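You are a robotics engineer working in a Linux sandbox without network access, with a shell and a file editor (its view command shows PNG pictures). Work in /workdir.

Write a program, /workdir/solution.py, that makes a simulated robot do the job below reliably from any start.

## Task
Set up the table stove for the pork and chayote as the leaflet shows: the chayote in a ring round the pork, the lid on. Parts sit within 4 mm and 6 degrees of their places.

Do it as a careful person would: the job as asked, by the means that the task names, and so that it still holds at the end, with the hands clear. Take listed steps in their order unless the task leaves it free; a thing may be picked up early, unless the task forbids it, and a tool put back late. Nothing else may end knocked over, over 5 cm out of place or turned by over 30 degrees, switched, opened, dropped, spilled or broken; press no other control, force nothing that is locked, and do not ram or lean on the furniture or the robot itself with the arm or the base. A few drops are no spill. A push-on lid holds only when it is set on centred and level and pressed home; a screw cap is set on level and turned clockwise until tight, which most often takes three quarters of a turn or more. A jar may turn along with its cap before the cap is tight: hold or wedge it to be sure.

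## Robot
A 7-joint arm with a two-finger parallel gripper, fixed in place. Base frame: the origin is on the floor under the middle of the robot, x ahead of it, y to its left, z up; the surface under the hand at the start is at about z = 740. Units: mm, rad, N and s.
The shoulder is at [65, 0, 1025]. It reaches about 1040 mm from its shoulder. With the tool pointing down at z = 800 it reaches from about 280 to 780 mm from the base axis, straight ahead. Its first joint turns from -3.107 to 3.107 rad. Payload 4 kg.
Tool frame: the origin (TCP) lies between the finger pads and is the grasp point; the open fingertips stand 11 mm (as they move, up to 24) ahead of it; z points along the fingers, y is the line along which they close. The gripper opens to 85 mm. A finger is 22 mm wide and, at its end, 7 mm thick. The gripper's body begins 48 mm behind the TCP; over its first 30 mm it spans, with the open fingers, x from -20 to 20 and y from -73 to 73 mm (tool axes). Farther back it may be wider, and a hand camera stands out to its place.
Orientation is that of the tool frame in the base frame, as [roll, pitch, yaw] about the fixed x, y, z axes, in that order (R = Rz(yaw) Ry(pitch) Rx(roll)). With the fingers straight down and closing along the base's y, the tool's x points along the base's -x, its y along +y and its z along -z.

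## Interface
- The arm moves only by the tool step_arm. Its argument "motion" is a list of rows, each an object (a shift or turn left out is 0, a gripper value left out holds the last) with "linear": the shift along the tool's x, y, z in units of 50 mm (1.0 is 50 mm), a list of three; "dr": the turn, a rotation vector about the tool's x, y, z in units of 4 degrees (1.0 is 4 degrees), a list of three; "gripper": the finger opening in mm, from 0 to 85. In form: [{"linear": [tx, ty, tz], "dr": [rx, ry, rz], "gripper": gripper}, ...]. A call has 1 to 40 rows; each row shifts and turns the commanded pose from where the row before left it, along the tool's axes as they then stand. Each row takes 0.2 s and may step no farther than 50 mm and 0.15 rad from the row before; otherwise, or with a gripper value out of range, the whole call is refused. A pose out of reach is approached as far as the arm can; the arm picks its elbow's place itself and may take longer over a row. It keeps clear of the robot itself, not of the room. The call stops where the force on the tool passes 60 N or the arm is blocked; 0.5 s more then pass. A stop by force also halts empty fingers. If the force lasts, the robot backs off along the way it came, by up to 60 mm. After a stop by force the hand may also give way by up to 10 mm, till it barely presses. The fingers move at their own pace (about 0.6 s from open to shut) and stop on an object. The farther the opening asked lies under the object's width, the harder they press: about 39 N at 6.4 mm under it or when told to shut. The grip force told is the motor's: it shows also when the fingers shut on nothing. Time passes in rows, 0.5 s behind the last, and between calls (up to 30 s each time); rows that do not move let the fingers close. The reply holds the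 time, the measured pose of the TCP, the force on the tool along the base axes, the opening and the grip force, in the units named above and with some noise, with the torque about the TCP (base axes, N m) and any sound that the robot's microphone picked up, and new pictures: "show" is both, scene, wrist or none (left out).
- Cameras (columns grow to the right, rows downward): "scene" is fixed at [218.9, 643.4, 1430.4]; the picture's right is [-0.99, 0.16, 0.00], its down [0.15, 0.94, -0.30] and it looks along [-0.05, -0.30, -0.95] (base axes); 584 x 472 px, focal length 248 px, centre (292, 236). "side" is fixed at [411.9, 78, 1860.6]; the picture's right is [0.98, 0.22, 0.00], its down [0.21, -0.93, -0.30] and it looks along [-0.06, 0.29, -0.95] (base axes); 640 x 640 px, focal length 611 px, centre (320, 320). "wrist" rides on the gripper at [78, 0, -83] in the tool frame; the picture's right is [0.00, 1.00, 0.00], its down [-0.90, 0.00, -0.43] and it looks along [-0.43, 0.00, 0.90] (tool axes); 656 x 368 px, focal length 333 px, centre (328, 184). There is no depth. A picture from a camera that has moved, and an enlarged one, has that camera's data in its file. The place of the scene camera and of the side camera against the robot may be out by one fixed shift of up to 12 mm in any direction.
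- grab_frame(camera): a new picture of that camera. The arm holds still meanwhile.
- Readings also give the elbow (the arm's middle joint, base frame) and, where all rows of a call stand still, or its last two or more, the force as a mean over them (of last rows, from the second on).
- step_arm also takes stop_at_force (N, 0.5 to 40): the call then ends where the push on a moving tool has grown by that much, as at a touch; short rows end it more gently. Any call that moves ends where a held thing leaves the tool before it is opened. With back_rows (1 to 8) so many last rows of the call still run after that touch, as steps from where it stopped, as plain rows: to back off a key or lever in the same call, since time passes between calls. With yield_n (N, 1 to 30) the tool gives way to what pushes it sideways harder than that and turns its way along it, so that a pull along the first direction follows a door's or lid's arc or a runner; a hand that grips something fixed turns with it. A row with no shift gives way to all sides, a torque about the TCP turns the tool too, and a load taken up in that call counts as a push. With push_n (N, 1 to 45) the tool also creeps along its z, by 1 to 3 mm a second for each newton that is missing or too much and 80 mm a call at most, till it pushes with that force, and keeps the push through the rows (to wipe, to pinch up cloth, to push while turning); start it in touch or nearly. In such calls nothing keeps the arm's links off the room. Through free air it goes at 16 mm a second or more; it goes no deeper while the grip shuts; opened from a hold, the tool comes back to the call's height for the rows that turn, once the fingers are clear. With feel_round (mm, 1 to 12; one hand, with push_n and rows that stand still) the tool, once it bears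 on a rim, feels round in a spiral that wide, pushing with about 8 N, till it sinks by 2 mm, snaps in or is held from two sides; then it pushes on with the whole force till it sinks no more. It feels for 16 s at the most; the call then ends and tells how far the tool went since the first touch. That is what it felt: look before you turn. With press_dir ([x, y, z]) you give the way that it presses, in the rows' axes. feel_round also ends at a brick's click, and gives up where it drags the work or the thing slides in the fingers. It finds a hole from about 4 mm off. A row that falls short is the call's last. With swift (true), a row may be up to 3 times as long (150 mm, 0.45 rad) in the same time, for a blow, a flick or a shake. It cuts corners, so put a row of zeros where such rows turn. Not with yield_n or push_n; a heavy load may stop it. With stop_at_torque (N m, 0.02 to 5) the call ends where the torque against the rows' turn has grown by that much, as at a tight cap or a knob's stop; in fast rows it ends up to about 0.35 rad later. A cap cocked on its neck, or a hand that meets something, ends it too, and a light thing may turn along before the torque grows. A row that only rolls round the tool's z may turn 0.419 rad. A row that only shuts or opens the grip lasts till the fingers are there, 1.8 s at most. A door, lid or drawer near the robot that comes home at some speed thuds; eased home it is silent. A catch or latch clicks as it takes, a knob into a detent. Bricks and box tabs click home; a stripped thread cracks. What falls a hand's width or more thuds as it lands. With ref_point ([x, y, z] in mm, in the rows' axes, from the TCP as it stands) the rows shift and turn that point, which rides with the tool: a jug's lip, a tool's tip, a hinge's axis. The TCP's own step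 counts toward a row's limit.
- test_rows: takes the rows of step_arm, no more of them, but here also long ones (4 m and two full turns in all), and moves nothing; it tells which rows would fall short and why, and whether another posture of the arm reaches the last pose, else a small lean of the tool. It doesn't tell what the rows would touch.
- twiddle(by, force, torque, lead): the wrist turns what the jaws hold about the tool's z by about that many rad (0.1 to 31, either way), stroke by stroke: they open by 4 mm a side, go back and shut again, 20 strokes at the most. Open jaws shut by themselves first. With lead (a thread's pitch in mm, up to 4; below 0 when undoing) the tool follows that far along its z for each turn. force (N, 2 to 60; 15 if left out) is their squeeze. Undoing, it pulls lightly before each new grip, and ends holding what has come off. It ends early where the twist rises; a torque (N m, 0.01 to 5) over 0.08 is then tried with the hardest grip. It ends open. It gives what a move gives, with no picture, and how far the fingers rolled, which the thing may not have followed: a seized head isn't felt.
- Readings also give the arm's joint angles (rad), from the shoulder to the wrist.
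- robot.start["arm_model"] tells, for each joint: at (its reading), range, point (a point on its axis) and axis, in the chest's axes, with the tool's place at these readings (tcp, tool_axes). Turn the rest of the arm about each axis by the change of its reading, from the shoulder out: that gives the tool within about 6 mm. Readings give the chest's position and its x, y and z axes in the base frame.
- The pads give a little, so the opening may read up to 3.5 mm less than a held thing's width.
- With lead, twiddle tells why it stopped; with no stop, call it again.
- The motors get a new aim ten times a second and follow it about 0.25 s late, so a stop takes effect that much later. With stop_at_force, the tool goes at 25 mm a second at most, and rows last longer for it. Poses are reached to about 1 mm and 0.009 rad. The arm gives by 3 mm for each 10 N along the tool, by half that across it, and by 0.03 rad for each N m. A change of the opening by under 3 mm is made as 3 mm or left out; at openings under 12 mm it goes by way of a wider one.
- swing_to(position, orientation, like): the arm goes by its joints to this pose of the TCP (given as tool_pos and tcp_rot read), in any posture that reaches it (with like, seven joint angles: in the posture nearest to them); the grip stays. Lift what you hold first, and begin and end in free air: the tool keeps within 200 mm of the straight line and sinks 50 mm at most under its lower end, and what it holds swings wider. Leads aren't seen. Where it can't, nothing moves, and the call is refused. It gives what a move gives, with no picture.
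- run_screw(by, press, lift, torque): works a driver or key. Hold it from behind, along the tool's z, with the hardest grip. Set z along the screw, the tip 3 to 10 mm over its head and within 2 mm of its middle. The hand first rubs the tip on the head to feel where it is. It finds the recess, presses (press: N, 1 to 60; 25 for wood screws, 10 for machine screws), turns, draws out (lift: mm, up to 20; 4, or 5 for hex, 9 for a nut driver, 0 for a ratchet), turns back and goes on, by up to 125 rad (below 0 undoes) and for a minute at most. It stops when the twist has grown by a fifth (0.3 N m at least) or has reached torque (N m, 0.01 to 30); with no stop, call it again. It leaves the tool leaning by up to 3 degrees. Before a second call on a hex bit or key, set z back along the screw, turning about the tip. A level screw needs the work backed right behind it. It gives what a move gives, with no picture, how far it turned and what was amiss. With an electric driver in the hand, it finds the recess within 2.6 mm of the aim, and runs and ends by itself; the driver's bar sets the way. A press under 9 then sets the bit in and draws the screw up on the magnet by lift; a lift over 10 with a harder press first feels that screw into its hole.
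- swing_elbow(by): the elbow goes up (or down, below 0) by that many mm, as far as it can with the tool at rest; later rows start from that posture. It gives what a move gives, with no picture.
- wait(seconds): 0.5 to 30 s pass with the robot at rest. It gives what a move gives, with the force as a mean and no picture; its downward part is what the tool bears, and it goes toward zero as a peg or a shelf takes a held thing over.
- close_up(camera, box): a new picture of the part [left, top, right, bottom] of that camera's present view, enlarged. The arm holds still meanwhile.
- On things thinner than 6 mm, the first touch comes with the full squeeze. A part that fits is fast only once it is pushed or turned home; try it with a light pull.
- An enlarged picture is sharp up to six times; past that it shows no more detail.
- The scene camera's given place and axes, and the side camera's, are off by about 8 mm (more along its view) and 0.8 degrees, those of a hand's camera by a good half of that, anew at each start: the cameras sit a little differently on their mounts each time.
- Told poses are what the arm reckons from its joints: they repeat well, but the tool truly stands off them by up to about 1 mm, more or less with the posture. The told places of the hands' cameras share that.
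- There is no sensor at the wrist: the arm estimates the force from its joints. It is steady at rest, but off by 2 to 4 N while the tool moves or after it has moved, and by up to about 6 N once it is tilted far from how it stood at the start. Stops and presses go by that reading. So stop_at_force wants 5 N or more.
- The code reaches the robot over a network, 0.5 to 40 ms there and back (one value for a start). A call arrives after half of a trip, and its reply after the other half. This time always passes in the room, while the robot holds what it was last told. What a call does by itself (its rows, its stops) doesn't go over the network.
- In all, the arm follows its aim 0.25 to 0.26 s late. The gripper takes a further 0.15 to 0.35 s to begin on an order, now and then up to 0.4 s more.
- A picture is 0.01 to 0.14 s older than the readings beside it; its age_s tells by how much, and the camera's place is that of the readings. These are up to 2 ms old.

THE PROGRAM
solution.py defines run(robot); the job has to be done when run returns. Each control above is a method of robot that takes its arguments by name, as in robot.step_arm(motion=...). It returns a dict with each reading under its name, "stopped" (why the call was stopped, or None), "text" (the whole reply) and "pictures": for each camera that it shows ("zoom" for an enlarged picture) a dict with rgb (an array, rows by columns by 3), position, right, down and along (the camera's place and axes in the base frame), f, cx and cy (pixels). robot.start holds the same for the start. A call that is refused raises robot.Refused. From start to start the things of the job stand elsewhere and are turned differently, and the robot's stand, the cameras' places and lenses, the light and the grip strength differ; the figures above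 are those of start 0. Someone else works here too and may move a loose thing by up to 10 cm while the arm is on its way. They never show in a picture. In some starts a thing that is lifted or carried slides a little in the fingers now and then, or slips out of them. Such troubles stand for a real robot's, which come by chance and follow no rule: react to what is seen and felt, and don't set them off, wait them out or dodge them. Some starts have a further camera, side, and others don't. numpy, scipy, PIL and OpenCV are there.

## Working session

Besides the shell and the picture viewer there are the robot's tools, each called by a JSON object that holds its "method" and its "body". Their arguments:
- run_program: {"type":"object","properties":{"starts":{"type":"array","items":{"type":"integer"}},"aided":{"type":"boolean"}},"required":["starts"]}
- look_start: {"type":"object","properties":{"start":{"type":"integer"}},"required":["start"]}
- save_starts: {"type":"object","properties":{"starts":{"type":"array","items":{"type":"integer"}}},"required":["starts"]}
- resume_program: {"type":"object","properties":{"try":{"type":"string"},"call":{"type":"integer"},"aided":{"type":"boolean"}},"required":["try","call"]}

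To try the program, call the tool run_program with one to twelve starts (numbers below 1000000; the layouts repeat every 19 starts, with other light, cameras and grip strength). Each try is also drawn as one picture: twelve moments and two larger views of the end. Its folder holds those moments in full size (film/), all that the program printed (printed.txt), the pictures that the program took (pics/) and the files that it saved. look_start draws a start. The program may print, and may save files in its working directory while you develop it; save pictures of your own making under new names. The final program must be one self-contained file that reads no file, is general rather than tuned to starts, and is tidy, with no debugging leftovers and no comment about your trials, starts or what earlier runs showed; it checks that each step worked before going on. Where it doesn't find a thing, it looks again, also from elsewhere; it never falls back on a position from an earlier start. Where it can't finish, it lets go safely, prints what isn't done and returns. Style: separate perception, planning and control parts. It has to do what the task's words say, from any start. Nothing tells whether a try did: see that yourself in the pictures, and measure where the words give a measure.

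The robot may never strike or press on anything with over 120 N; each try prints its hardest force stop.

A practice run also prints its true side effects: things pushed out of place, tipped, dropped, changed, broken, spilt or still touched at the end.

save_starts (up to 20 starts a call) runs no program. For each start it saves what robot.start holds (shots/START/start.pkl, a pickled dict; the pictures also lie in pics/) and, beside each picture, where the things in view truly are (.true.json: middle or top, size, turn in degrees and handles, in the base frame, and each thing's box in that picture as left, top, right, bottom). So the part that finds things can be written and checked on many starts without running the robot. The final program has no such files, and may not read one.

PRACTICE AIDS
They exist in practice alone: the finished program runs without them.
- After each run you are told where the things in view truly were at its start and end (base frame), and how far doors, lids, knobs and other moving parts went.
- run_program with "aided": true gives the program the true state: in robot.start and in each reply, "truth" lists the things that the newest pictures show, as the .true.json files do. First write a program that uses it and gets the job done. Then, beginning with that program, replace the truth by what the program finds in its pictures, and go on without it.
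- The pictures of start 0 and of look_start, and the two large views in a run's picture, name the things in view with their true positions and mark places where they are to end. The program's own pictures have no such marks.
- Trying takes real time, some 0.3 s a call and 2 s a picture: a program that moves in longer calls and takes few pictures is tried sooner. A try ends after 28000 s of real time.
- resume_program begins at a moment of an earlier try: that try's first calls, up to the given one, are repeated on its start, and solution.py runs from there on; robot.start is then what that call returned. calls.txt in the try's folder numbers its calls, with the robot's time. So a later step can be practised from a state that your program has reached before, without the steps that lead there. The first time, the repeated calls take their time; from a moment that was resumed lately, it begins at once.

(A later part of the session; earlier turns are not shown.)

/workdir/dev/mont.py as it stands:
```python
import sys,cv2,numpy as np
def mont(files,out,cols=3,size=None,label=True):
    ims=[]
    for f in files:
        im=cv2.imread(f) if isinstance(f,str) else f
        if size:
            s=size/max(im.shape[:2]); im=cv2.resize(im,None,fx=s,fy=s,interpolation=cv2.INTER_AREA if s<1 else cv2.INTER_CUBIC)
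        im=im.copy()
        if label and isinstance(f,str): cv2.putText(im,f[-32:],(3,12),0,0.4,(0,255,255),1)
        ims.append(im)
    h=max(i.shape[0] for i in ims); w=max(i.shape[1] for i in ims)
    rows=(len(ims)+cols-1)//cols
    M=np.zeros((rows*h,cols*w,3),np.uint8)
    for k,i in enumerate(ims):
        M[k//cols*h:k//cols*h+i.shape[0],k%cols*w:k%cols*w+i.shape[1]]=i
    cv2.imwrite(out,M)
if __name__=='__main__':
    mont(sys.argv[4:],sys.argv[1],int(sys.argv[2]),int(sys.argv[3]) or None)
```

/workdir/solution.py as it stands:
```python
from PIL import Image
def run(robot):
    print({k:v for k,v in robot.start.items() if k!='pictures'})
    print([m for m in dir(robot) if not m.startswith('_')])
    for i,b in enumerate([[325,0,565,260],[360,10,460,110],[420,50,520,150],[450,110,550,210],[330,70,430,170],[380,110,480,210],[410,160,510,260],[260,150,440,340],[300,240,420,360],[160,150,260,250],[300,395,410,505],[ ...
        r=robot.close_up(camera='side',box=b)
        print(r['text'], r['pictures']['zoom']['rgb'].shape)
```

View /tmp/a.png

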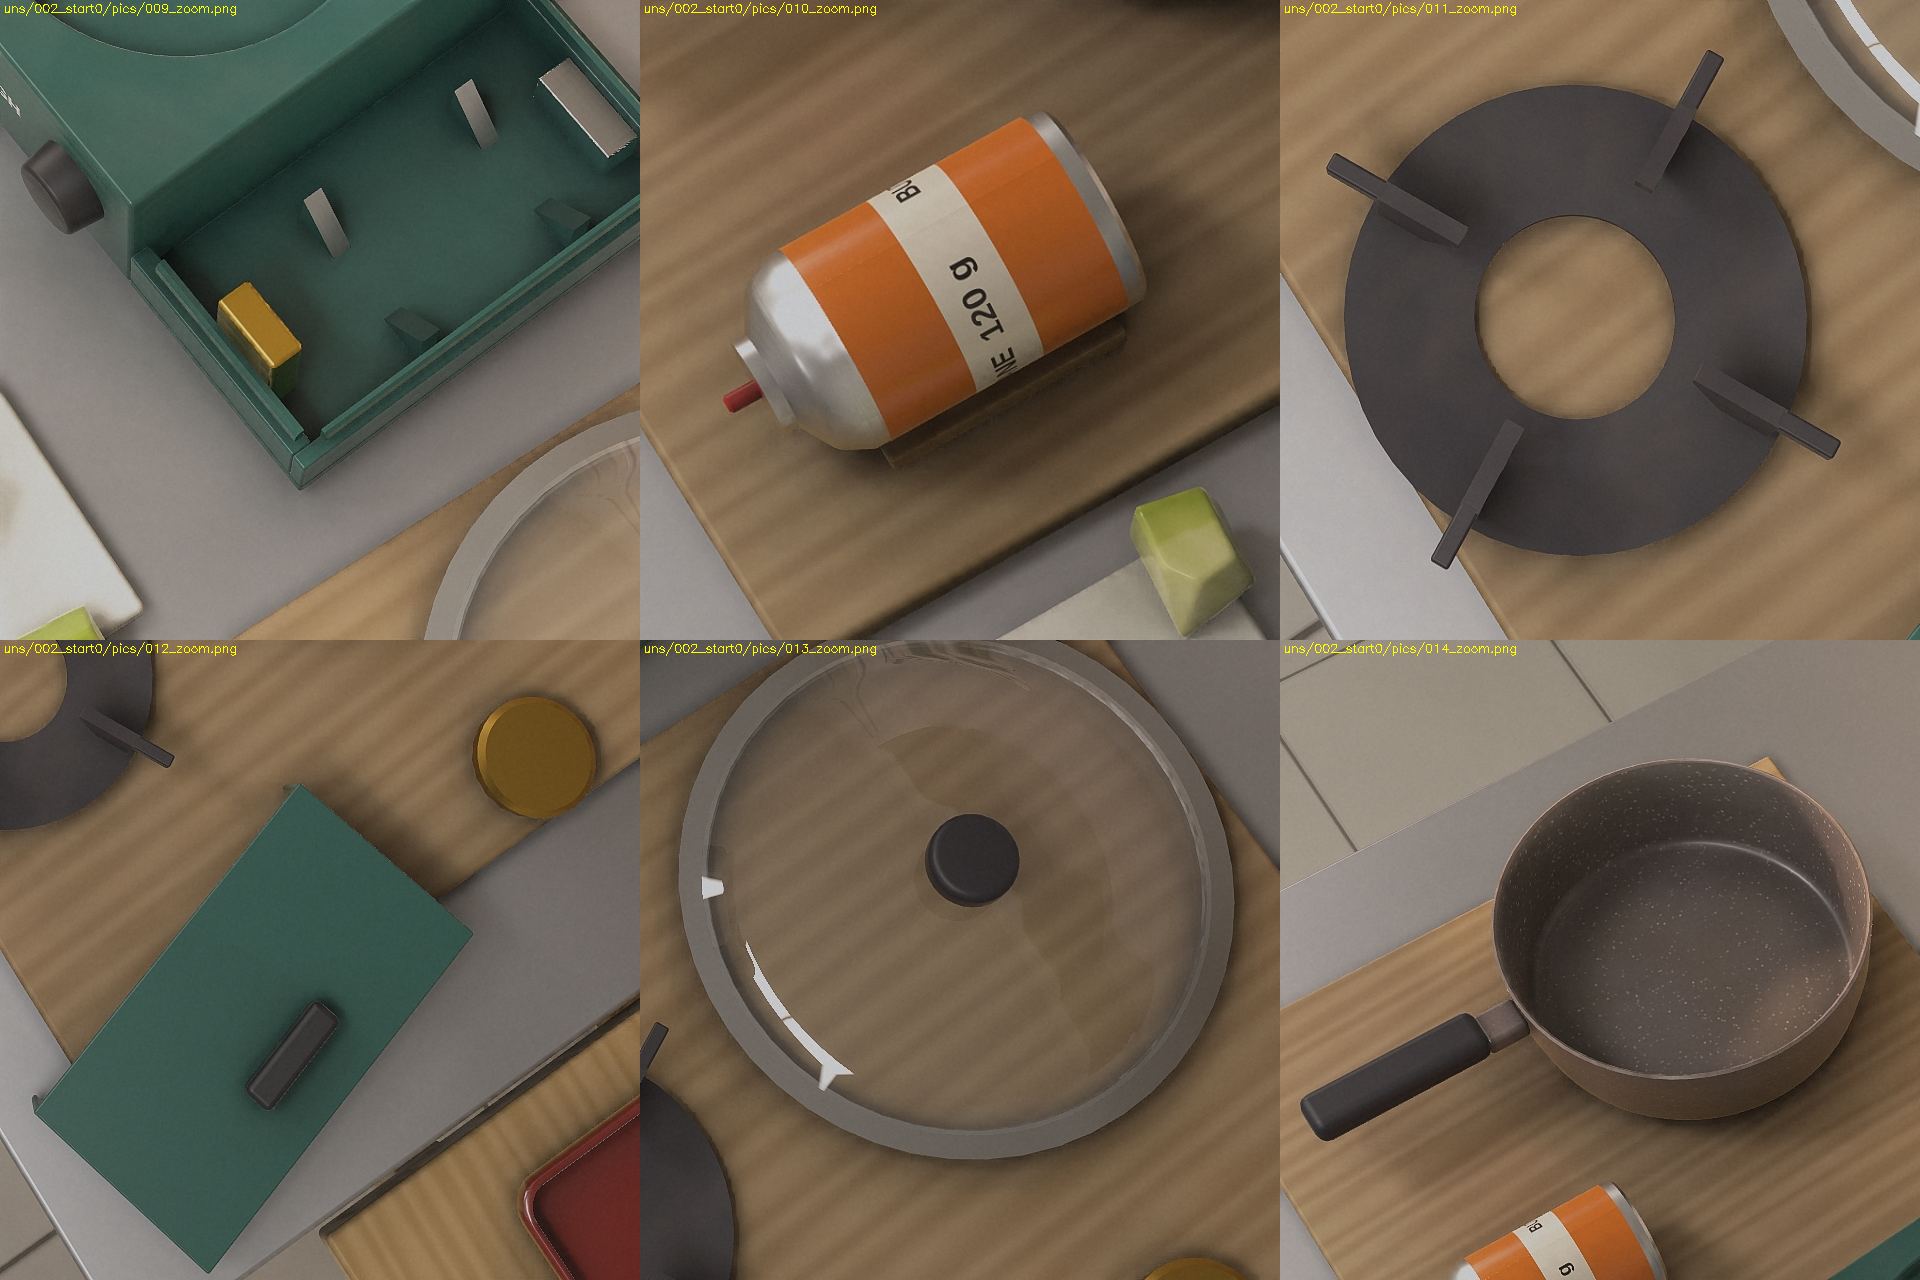

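View /tmp/b.png

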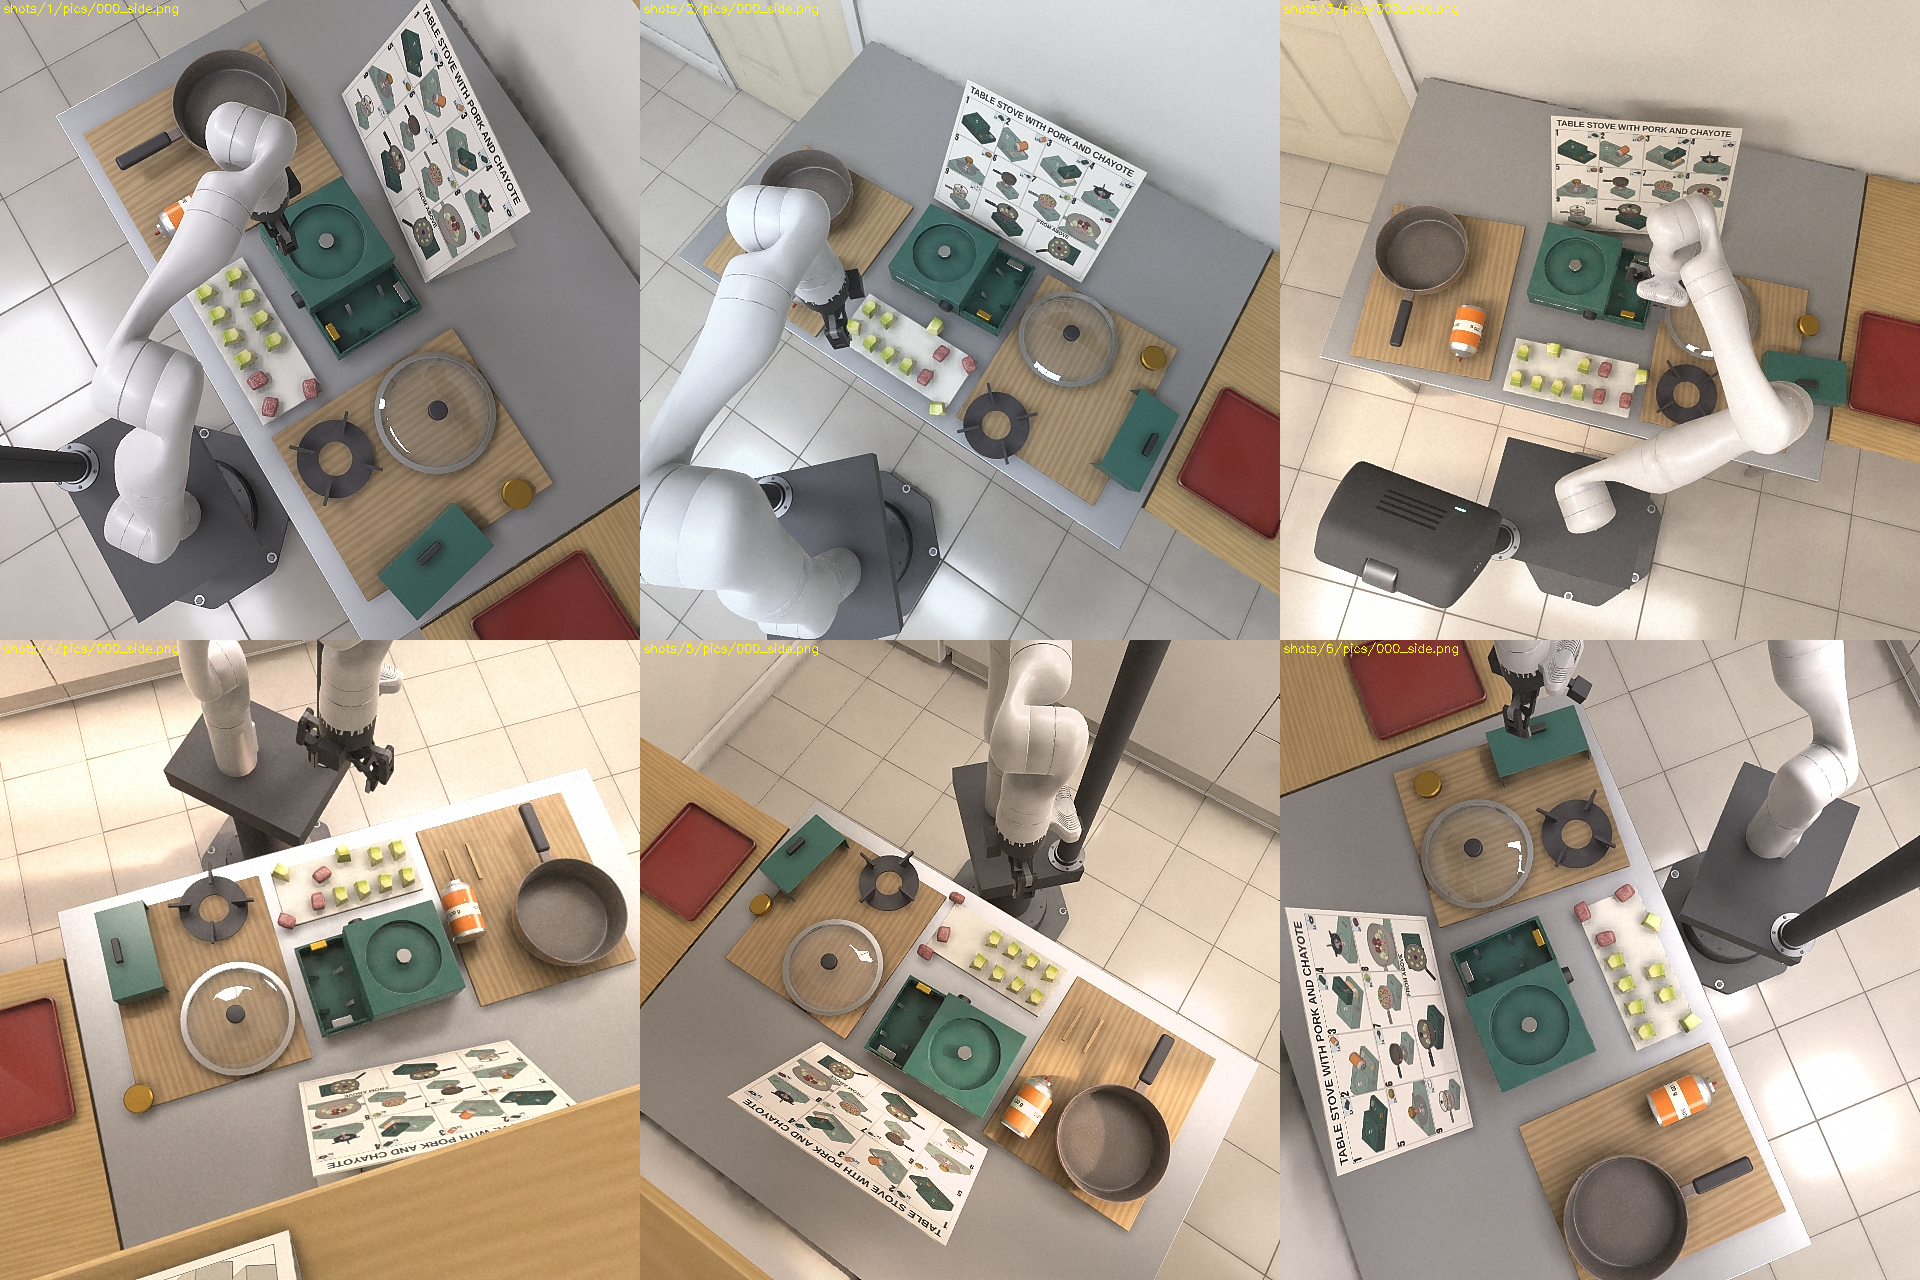

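```bash
cd /workdir; python3 dev/mont.py /tmp/a.png 4 480 shots/{7..18}/pics/000_side.png
python3 dev/mont.py /tmp/b.png 4 480 shots/{1,3,5,7,8,9,11,13,14,15,16,17}/pics/000_scene.png
python3 - <<'E'
import pickle,json
import collections
T=collections.defaultdict(list)
for s in range(19):
    seen={}
    for c in ['side','scene','wrist']:
        for t in json.load(open(f'shots/{s}/pics/000_{c}.true.json'))['things']:
            seen[(t['name'],tuple(t['centre']))]=t
    for t in seen.values(): T[t['name']].append((s,t))
for n,l in T.items():
    print(n,len(l),set(tuple(t['size']) for s,t in l), set(k for s,t in l for k in t))
    if 'piece' in n:
        print([(s,t['tilt'],t['centre'][2]) for s,t in l if t['tilt']>1 or t['foot_top_z'][0]<749])
    else:
        print('  '+' | '.join(f"{s}:{[int(x) for x in t['centre']]} {t['yaw']:.0f} t{t['tilt']}" for s,t in l))
E
```

```text
table stove 19 {(285.0, 199.0, 88.0)} {'centre', 'tilt', 'box', 'name', 'yaw', 'foot_top_z', 'size'}
  0:[347, 575, 784] -40 t0 | 1:[544, 230, 784] -89 t0 | 2:[434, 568, 784] -42 t0 | 3:[568, 111, 784] -90 t0 | 4:[350, 491, 784] -44 t0 | 5:[317, 553, 784] -42 t0 | 6:[372, 494, 784] -43 t0 | 7:[457, 526, 784] -50 t0 | 8:[430, 571, 784] -39 t0 | 9:[352, 582, 784] -43 t0 | 10:[341, 505, 784] -37 t0 | 11:[404, 580, 784] -53 t0 | 12:[393, 471, 784] -46 t0 | 13:[324, 534, 784] -44 t0 | 14:[420, 590, 784] -45 t0 | 15:[553, 51, 784] -92 t0 | 16:[571, 251, 784] -90 t0 | 17:[567, 95, 784] -90 t0 | 18:[354, 540, 784] -48 t0
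gas cartridge 19 {(66.0, 131.0, 66.0)} {'centre', 'tilt', 'box', 'name', 'yaw', 'foot_top_z', 'size'}
  0:[48, 615, 783] -45 t2 | 1:[352, 468, 783] -90 t2 | 2:[90, 608, 783] -44 t2 | 3:[361, 369, 783] -86 t2 | 4:[161, 588, 783] -49 t0 | 5:[174, 714, 783] -48 t0 | 6:[28, 543, 783] -43 t2 | 7:[136, 578, 783] -44 t2 | 8:[210, 602, 773] -51 t135 | 9:[30, 614, 783] -44 t2 | 10:[22, 538, 783] -45 t2 | 11:[86, 616, 783] -47 t2 | 12:[66, 508, 783] -46 t2 | 13:[-21, 581, 783] -50 t2 | 14:[113, 614, 783] -43 t2 | 15:[350, 312, 783] -92 t2 | 16:[358, 524, 783] -91 t2 | 17:[344, 366, 783] -93 t2 | 18:[57, 592, 783] -46 t2
cartridge cover 19 {(98.0, 185.0, 64.0)} {'centre', 'tilt', 'box', 'name', 'yaw', 'foot_top_z', 'size'}
  0:[572, 73, 777] -29 t3 | 1:[418, -306, 782] 101 t0 | 2:[709, 124, 782] -45 t13 | 3:[451, -411, 779] -174 t4 | 4:[554, 52, 782] -45 t0 | 5:[554, 64, 782] -53 t0 | 6:[556, 18, 782] -48 t0 | 7:[673, 4, 780] -143 t5 | 8:[620, 103, 782] -43 t0 | 9:[548, 101, 782] -46 t0 | 10:[562, 40, 782] -43 t0 | 11:[653, 70, 778] -84 t4 | 12:[629, -44, 780] 112 t6 | 13:[573, 34, 779] 140 t8 | 14:[595, 76, 780] -157 t4 | 15:[336, -451, 780] 29 t5 | 16:[399, -245, 782] -92 t0 | 17:[380, -377, 782] -89 t0 | 18:[739, 153, 779] -126 t4
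stove pan support 19 {(142.0, 142.0, 42.0)} {'centre', 'tilt', 'box', 'name', 'yaw', 'foot_top_z', 'size'}
  0:[434, 199, 771] 28 t0 | 1:[361, -65, 771] -90 t0 | 2:[434, 216, 771] -45 t0 | 3:[355, -161, 771] -89 t0 | 4:[392, 141, 771] 78 t0 | 5:[374, 158, 771] -10 t0 | 6:[417, 149, 771] -48 t0 | 7:[504, 163, 771] -53 t0 | 8:[469, 220, 771] -43 t0 | 9:[399, 201, 771] -124 t0 | 10:[382, 123, 771] 139 t0 | 11:[465, 202, 771] 165 t0 | 12:[443, 139, 771] -45 t0 | 13:[368, 168, 771] 120 t0 | 14:[478, 245, 771] -45 t0 | 15:[361, -215, 771] -90 t0 | 16:[291, -29, 771] -96 t0 | 17:[360, -230, 771] -180 t0 | 18:[443, 209, 771] -45 t0
brass burner head 19 {(55.0, 55.0, 16.0)} {'centre', 'tilt', 'box', 'name', 'yaw', 'foot_top_z', 'size'}
  0:[684, 215, 758] 13 t0 | 1:[609, -289, 758] -19 t0 | 2:[809, 286, 758] -32 t0 | 3:[587, -409, 756] 59 t17 | 4:[788, 213, 758] -85 t0 | 5:[673, 153, 756] 112 t18 | 6:[735, 173, 758] -116 t0 | 7:[820, 163, 758] 158 t0 | 8:[810, 253, 758] 52 t0 | 9:[731, 278, 758] -14 t0 | 10:[717, 142, 758] 26 t0 | 11:[796, 210, 757] 45 t20 | 12:[810, 214, 758] -123 t0 | 13:[732, 230, 758] -41 t0 | 14:[747, 255, 758] 42 t0 | 15:[480, -428, 758] 172 t0 | 16:[564, -245, 758] -10 t0 | 17:[613, -414, 757] -161 t21 | 18:[786, 286, 758] 41 t0
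small deep pan 19 {(220.0, 355.0, 62.0)} {'centre', 'tilt', 'box', 'name', 'yaw', 'foot_top_z', 'size'}
  0:[26, 804, 781] -45 t0 | 1:[470, 616, 781] -90 t0 | 2:[66, 797, 781] -44 t0 | 3:[469, 525, 781] -86 t0 | 4:[26, 733, 781] -45 t0 | 5:[-10, 768, 781] -45 t0 | 6:[1, 731, 781] -43 t0 | 7:[111, 767, 781] -44 t0 | 8:[55, 814, 781] -45 t0 | 9:[6, 803, 781] -44 t0 | 10:[-1, 727, 781] -45 t0 | 11:[69, 805, 781] -47 t0 | 12:[49, 697, 781] -46 t0 | 13:[-28, 770, 781] -50 t0 | 14:[85, 802, 781] -43 t0 | 15:[584, 469, 781] 173 t0 | 16:[637, 640, 781] 79 t0 | 17:[468, 510, 781] -93 t0 | 18:[22, 786, 781] -46 t0
raw chayote piece 152 {(42.0, 33.0, 28.0)} {'centre', 'tilt', 'box', 'name', 'yaw', 'foot_top_z', 'size'}
[(0, 23, 762.0), (2, 20, 761.0), (2, 18, 760.0), (14, 25, 759.0), (15, 97, 753.0), (15, 27, 759.0), (18, 27, 759.0), (18, 26, 759.0)]
pork collar piece 38 {(37.0, 28.0, 17.0)} {'centre', 'tilt', 'box', 'name', 'yaw', 'foot_top_z', 'size'}
[(5, 33, 753.0), (7, 55, 754.0), (10, 36, 753.0), (14, 32, 755.0)]
```

View /tmp/a.png

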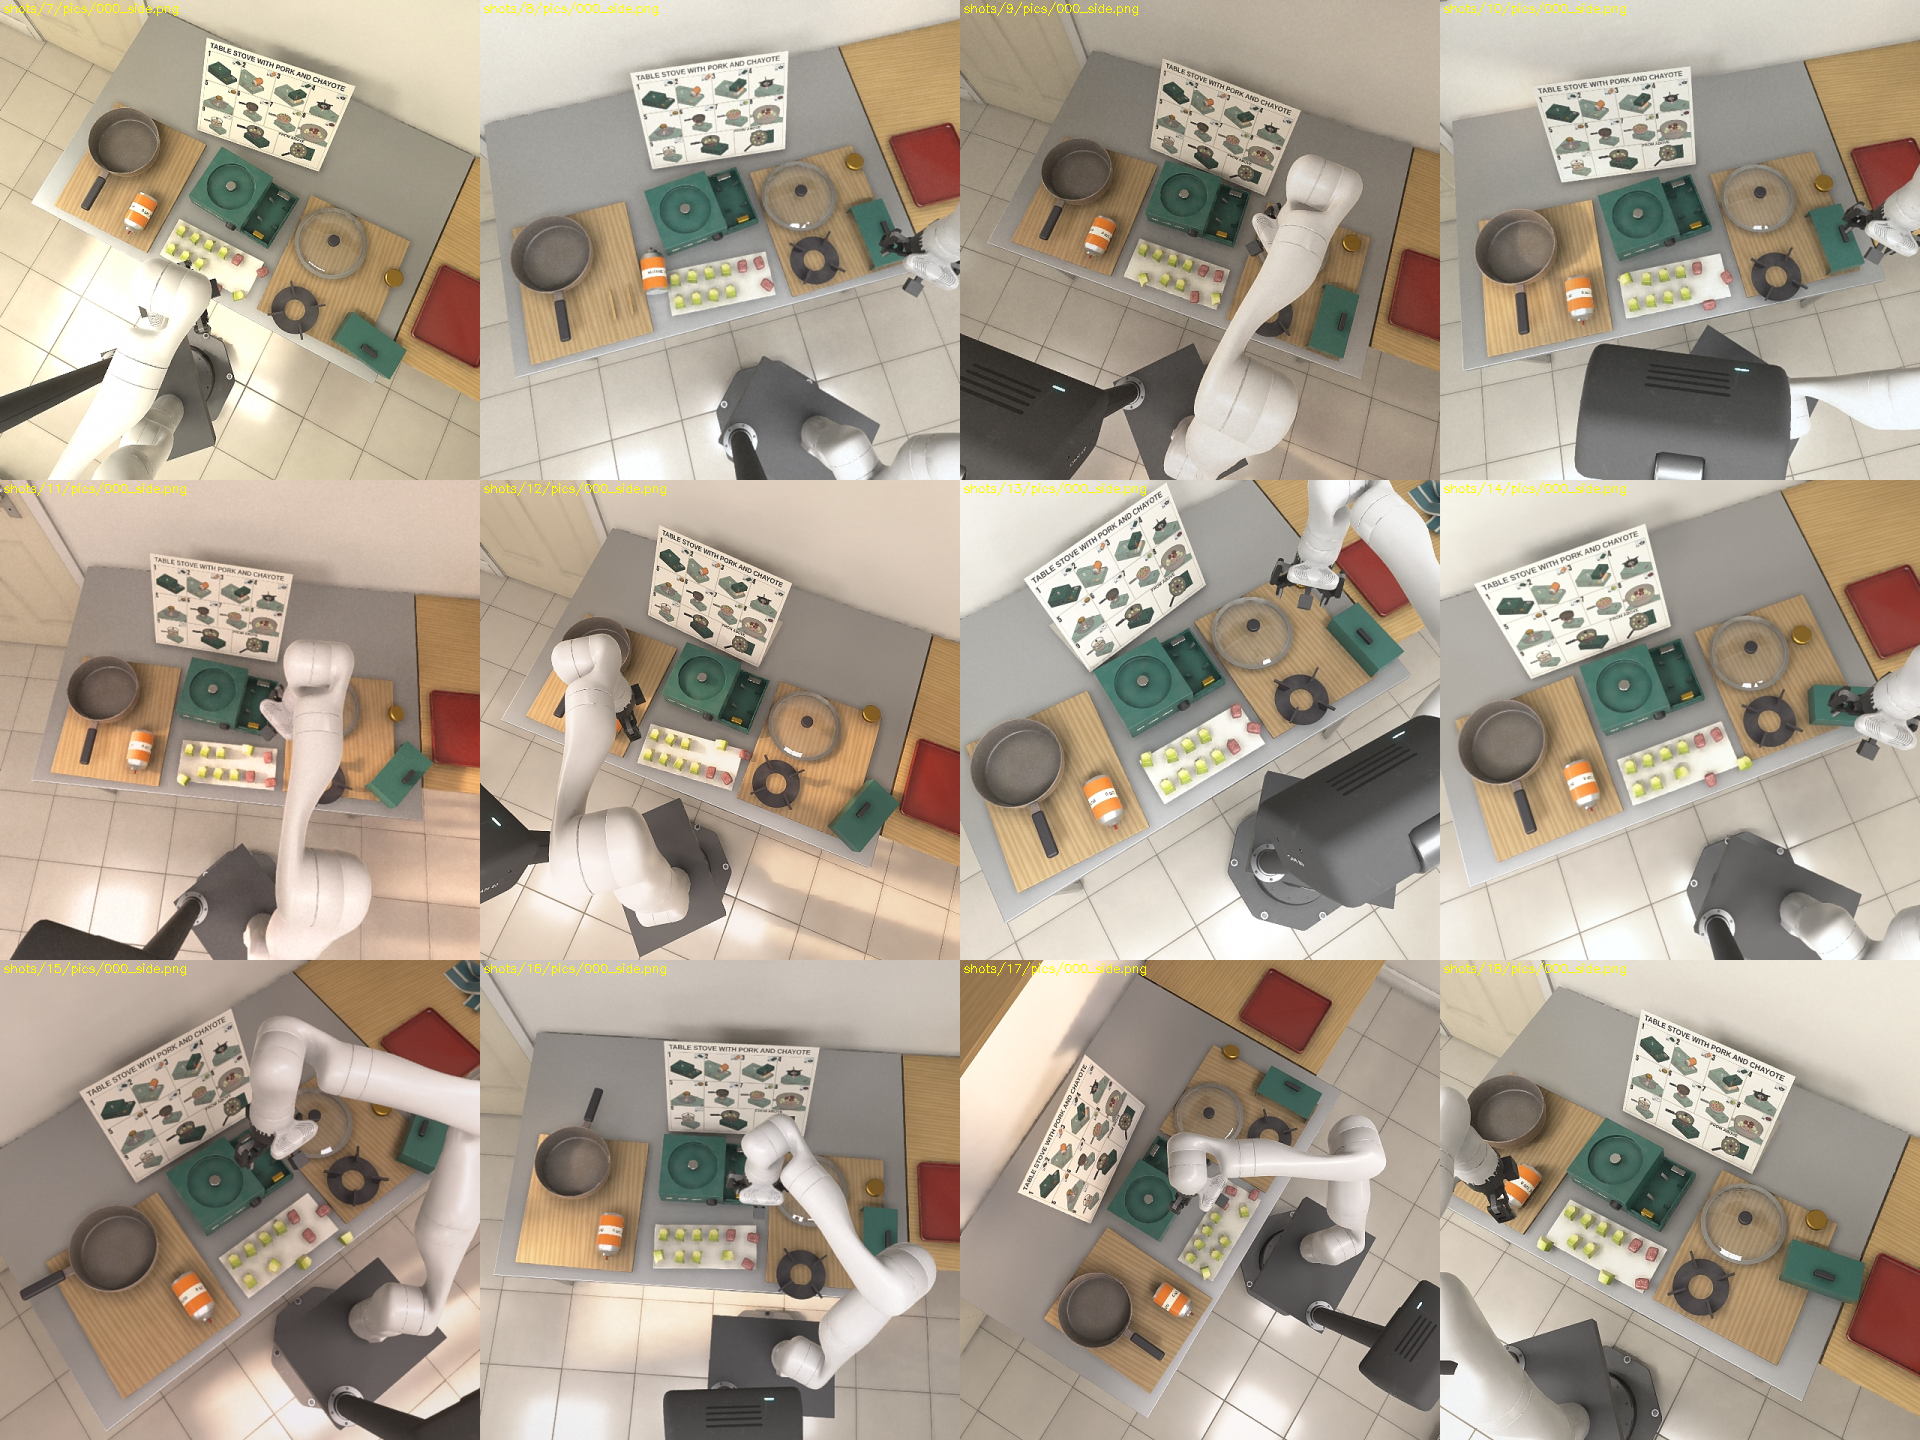

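View /tmp/b.png

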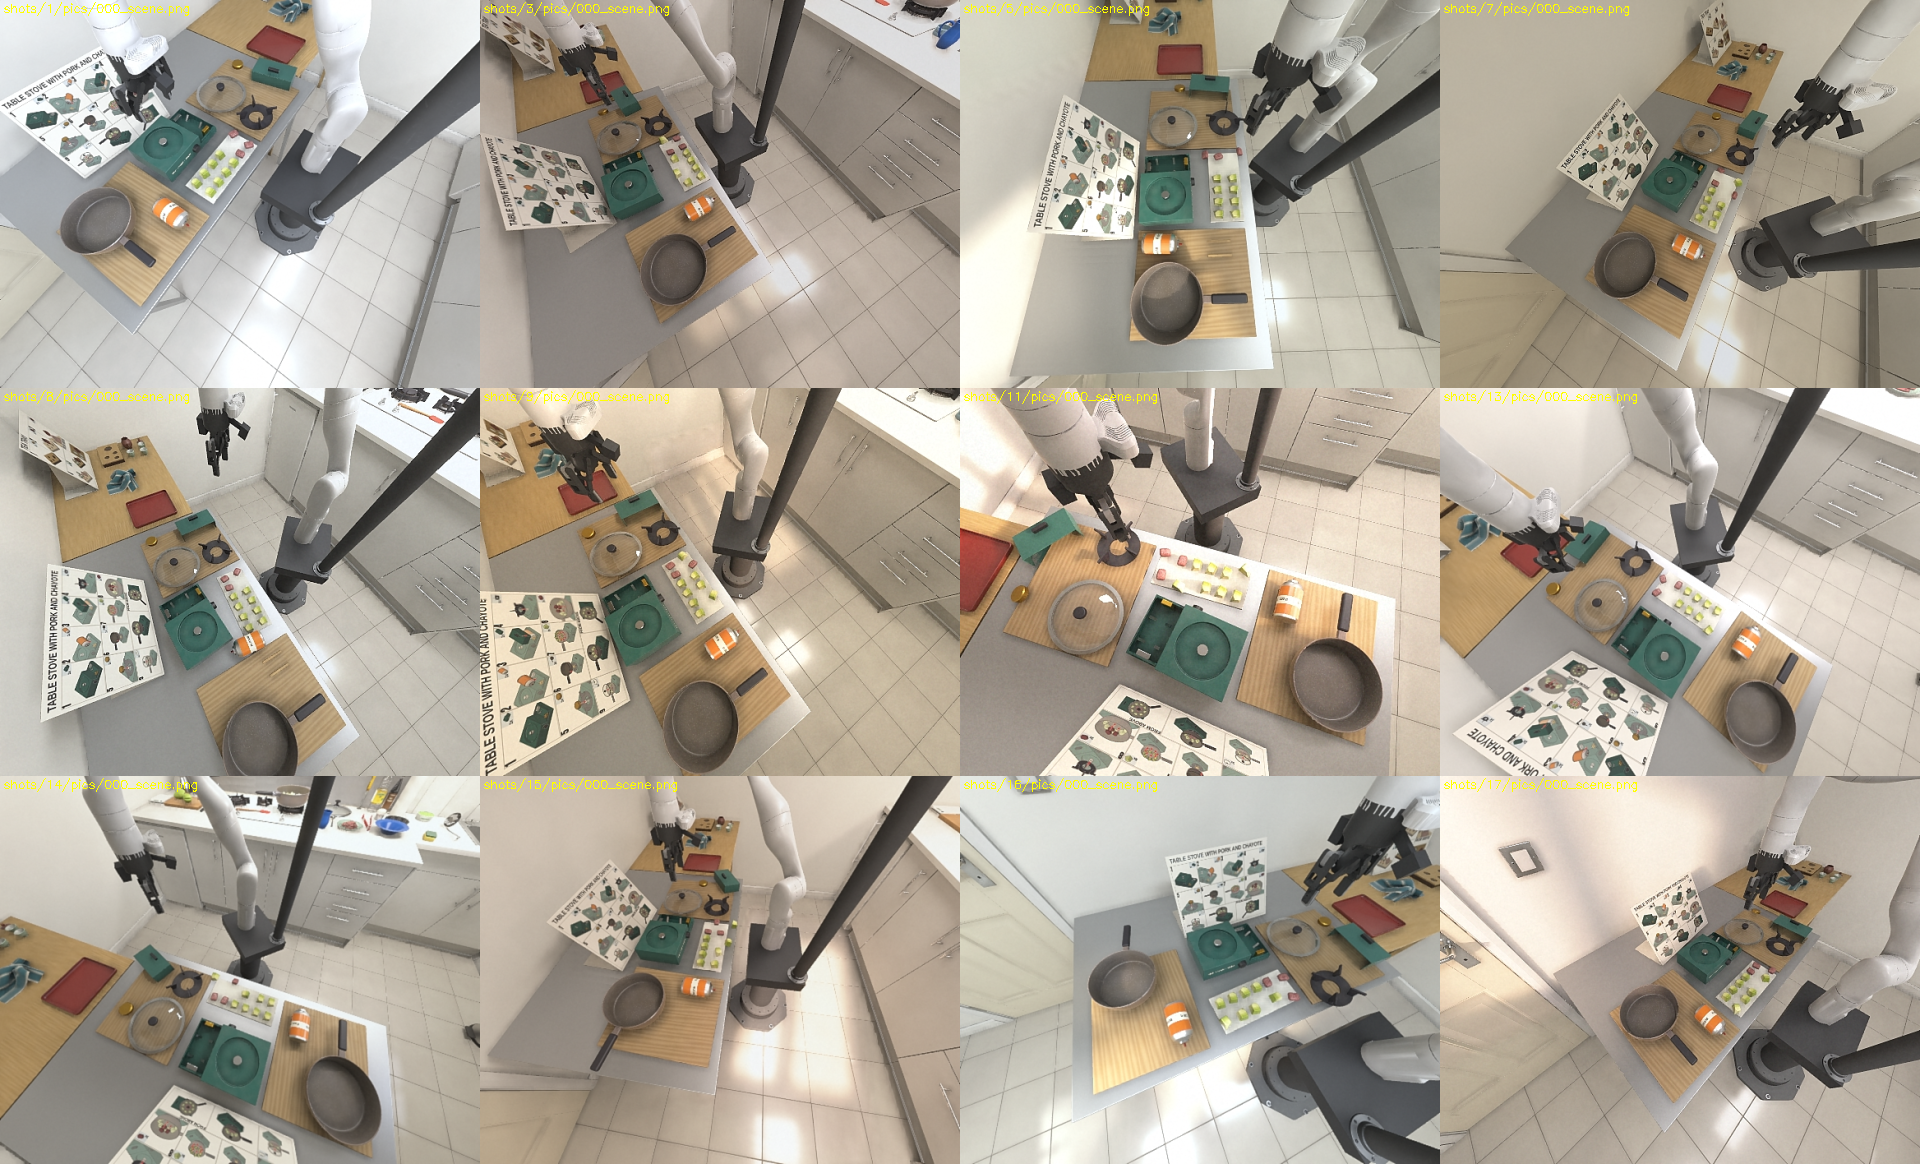

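```bash
cd /workdir; cat > dev/base.py <<'E'
import numpy as np, cv2, pickle
from scipy.spatial.transform import Rotation as Rot
class Arm:
    def __init__(s,robot):
        s.r=robot; s.up(robot.start)
    def up(s,o):
        s.o=o; s.p=np.array(o['tool_pos'],float); s.R=Rot.from_euler('xyz',o['tcp_rot']).as_matrix(); return o
    def rows(s,p0,R0,p,R,step=40,ang=0.12):
        rv=Rot.from_matrix(R0.T@R).as_rotvec()
        n=int(max(1,np.ceil(np.linalg.norm(p-p0)/step),np.ceil(np.linalg.norm(rv)/ang)))
        out=[]
        for i in range(n):
            Ri=R0@Rot.from_rotvec(rv*i/n).as_matrix()
            out.append({'linear':list(Ri.T@(p-p0)/n/50),'dr':list(np.degrees(rv/n)/4)})
        return out
    def go(s,p,R=None,step=40,ang=0.12,g=None,**kw):
        R=s.R if R is None else R; p=np.array(p,float)
        rows=s.rows(s.p,s.R,p,R,step,ang)
        if g is not None: rows[0]['gripper']=g
        while rows:
            o=s.up(s.r.step_arm(motion=rows[:40],**kw)); rows=rows[40:]
            if o['stopped']: print('STOP',o['stopped']); break
        print('go',p.round(1),'err',(s.p-p).round(1),np.degrees(Rot.from_matrix(s.R@R.T).as_rotvec()).round(2),'F',o['ft_force'],'q',o['joint angles'],'t',o['t'])
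        return o
    def grip(s,g):
        o=s.up(s.r.step_arm(motion=[{'gripper':g}])); print('grip',g,o['finger_gap'],o['gripper_force'],o['ft_force'],o['ft_torque']); return o
def down(yaw,pitch=0):
    # tool x along yaw; pitch about tool y
    c,s=np.cos(np.radians(yaw)),np.sin(np.radians(yaw))
    return np.array([[c,s,0],[s,-c,0],[0,0,-1.]])@Rot.from_euler('y',pitch,degrees=True).as_matrix()
def Rz(d): return Rot.from_euler('z',d,degrees=True).as_matrix()
E
cat dev/base.py > solution.py; cat >> solution.py <<'E'
def run(robot):
    a=Arm(robot)
    st=[t for t in robot.start['truth'] if t['name']=='table stove'][0]
    c=np.array(st['centre']); S=Rz(st['yaw'])
    p=c+S@[10,-60,0]; p[2]=1000
    R=down(st['yaw']-90,-25)
    o=a.go(p,R,show='both')
    print(o['text'])
    print(o['pictures']['wrist']['along'])
    for y in range(0,300,70):
      for x in range(130,480,90):
        robot.close_up(camera='wrist',box=[x,y,x+110,y+85])
E
```

```text
(no output)
```

{"method": "run_program", "body": {"starts": [1], "aided": true}}

```text
start 1: the program ran to its end; ended at 2 s after 21 calls; force stops 0; side effects: none; picture: runs/003_start1/film.png
truly, at the start (base frame, mm): table stove middle [544.0, 230.0, 784.0], turned -89.0 degrees; gas cartridge middle [352.0, 468.0, 783.0], turned -90.0 degrees; cartridge cover middle [418.0, -306.0, 782.0], turned 101.0 degrees; stove pan support middle [361.0, -65.0, 771.0], turned -90.0 degrees; brass burner head middle [609.0, -289.0, 758.0], turned -19.0 degrees; small deep pan middle [470.0, 616.0, 781.0], turned -90.0 degrees; raw chayote piece middle [376.0, 328.0, 764.0], turned 0.0 degrees; raw chayote piece middle [312.0, 328.0, 764.0], turned 8.0 degrees; raw chayote piece middle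 [376.0, 279.0, 764.0], turned -8.0 degrees; raw chayote piece middle [312.0, 279.0, 764.0], turned 0.0 degrees; raw chayote piece middle [376.0, 230.0, 764.0], turned 8.0 degrees; raw chayote piece middle [312.0, 230.0, 764.0], turned -8.0 degrees; raw chayote piece middle [376.0, 181.0, 764.0], turned 0.0 degrees; raw chayote piece middle [312.0, 181.0, 764.0], turned 8.0 degrees; pork collar piece middle [307.0, 78.0, 759.0], turned 46.0 degrees; pork collar piece middle [312.0, 132.0, 759.0], turned 0.0 degrees
truly, at the end (base frame, mm): table stove middle [544.0, 230.0, 784.0], turned -89.0 degrees; gas cartridge middle [352.0, 468.0, 783.0], turned -90.0 degrees; cartridge cover middle [418.0, -306.0, 782.0], turned 101.0 degrees; stove pan support middle [361.0, -65.0, 771.0], turned -90.0 degrees; brass burner head middle [609.0, -289.0, 758.0], turned -19.0 degrees; small deep pan middle [470.0, 616.0, 781.0], turned -90.0 degrees; raw chayote piece middle [376.0, 328.0, 764.0], turned 0.0 degrees; raw chayote piece middle [312.0, 328.0, 764.0], turned 8.0 degrees; raw chayote piece middle [376.0, 279.0, 764.0], turned -8.0 degrees; raw chayote piece middle [312.0, 279.0, 764.0], turned 0.0 degrees; raw chayote piece middle [376.0, 230.0, 764.0], turned 8.0 degrees; raw chayote piece middle [312.0, 230.0, 764.0], turned -8.0 degrees; raw chayote piece middle [376.0, 181.0, 764.0], turned 0.0 degrees; raw chayote piece middle [312.0, 181.0, 764.0], turned 8.0 degrees; pork collar piece middle [307.0, 78.0, 759.0], turned 46.0 degrees; pork collar piece middle [312.0, 132.0, 759.0], turned 0.0 degrees
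go [ 484.2  219.  1000. ] err [-0.1 -0.1  0.1] [0.08 0.14 0.16] F [0.7, -1.8, 0.6] q [0.613, 0.218, -0.021, 1.866, 0.377, 0.728, 2.286] t 1.4
t: 1.4
tool_pos: [484.1, 218.9, 1000.1]
tcp_rot: [3.14, 0.434, -3.122]
ft_force: [0.7, -1.8, 0.6]
ft_torque: [0.46, 0.11, 0.01]
finger_gap: 85.2
gripper_force: 0.1
joint angles: [0.613, 0.218, -0.021, 1.866, 0.377, 0.728, 2.286]
elbow: [137.9, 48.0, 1436.1]
joints allow a turn about the tool's z of: [6.283, -0.873]
chest position: [0.2, 0.0, 1024.6]
chest axes: [[1.0, 0.0, 0.0], [0.0, 1.0, 0.0], [0.0, 0.0, 1.0]]
[ 0.7713  0.0162 -0.6362]
```

```bash
cd /workdir; ls runs/003_start1/pics | grep png | tr '\n' ' '; cat runs/003_start1/pics/002_zoom.json;  cat runs/003_start1/pics/001_wrist.json; python3 - <<'E'
import json,cv2,glob,numpy as np
K=6
M=np.zeros((368*K,656*K,3),np.uint8)
for f in sorted(glob.glob('runs/003_start1/pics/*zoom.png')):
    im=cv2.imread(f); j=json.load(open(f[:-3]+'json'))
    s=333.1*K/j['f']
    A=np.array([[s,0,328*K-s*j['cx']],[0,s,184*K-s*j['cy']]])
    w=cv2.warpAffine(im,A,(656*K,368*K)); m=cv2.warpAffine(np.ones(im.shape[:2],np.uint8)*255,A,(656*K,368*K))==255
    M[m]=w[m]
print(im.shape)
cv2.imwrite('dev/leaf.png',M[:,130*K:510*K])
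E
```

```text
000_scene.png 000_side.png 000_wrist.png 001_scene.png 001_wrist.png 002_zoom.png 003_zoom.png 004_zoom.png 005_zoom.png 006_zoom.png 007_zoom.png 008_zoom.png 009_zoom.png 010_zoom.png 011_zoom.png 012_zoom.png 013_zoom.png 014_zoom.png 015_zoom.png 016_zoom.png 017_zoom.png 018_zoom.png 019_zoom.png 020_zoom.png 021_zoom.png {"position": [379.8, 215.7, 1042.5], "right": [-0.0198, 0.9998, 0.0008], "down": [0.6361, 0.0119, 0.7716], "along": [0.7713, 0.0157, -0.6362], "f": 1442.1, "cx": 947.1, "cy": 796.6, "age_s": 0.027}{"position": [379.8, 215.9, 1042.5], "right": [-0.0201, 0.9998, 0.0012], "down": [0.6361, 0.0118, 0.7716], "along": [0.7713, 0.0162, -0.6362], "f": 333.1, "cx": 328.0, "cy": 184.0, "age_s": 0.02}(368, 656, 3)
```

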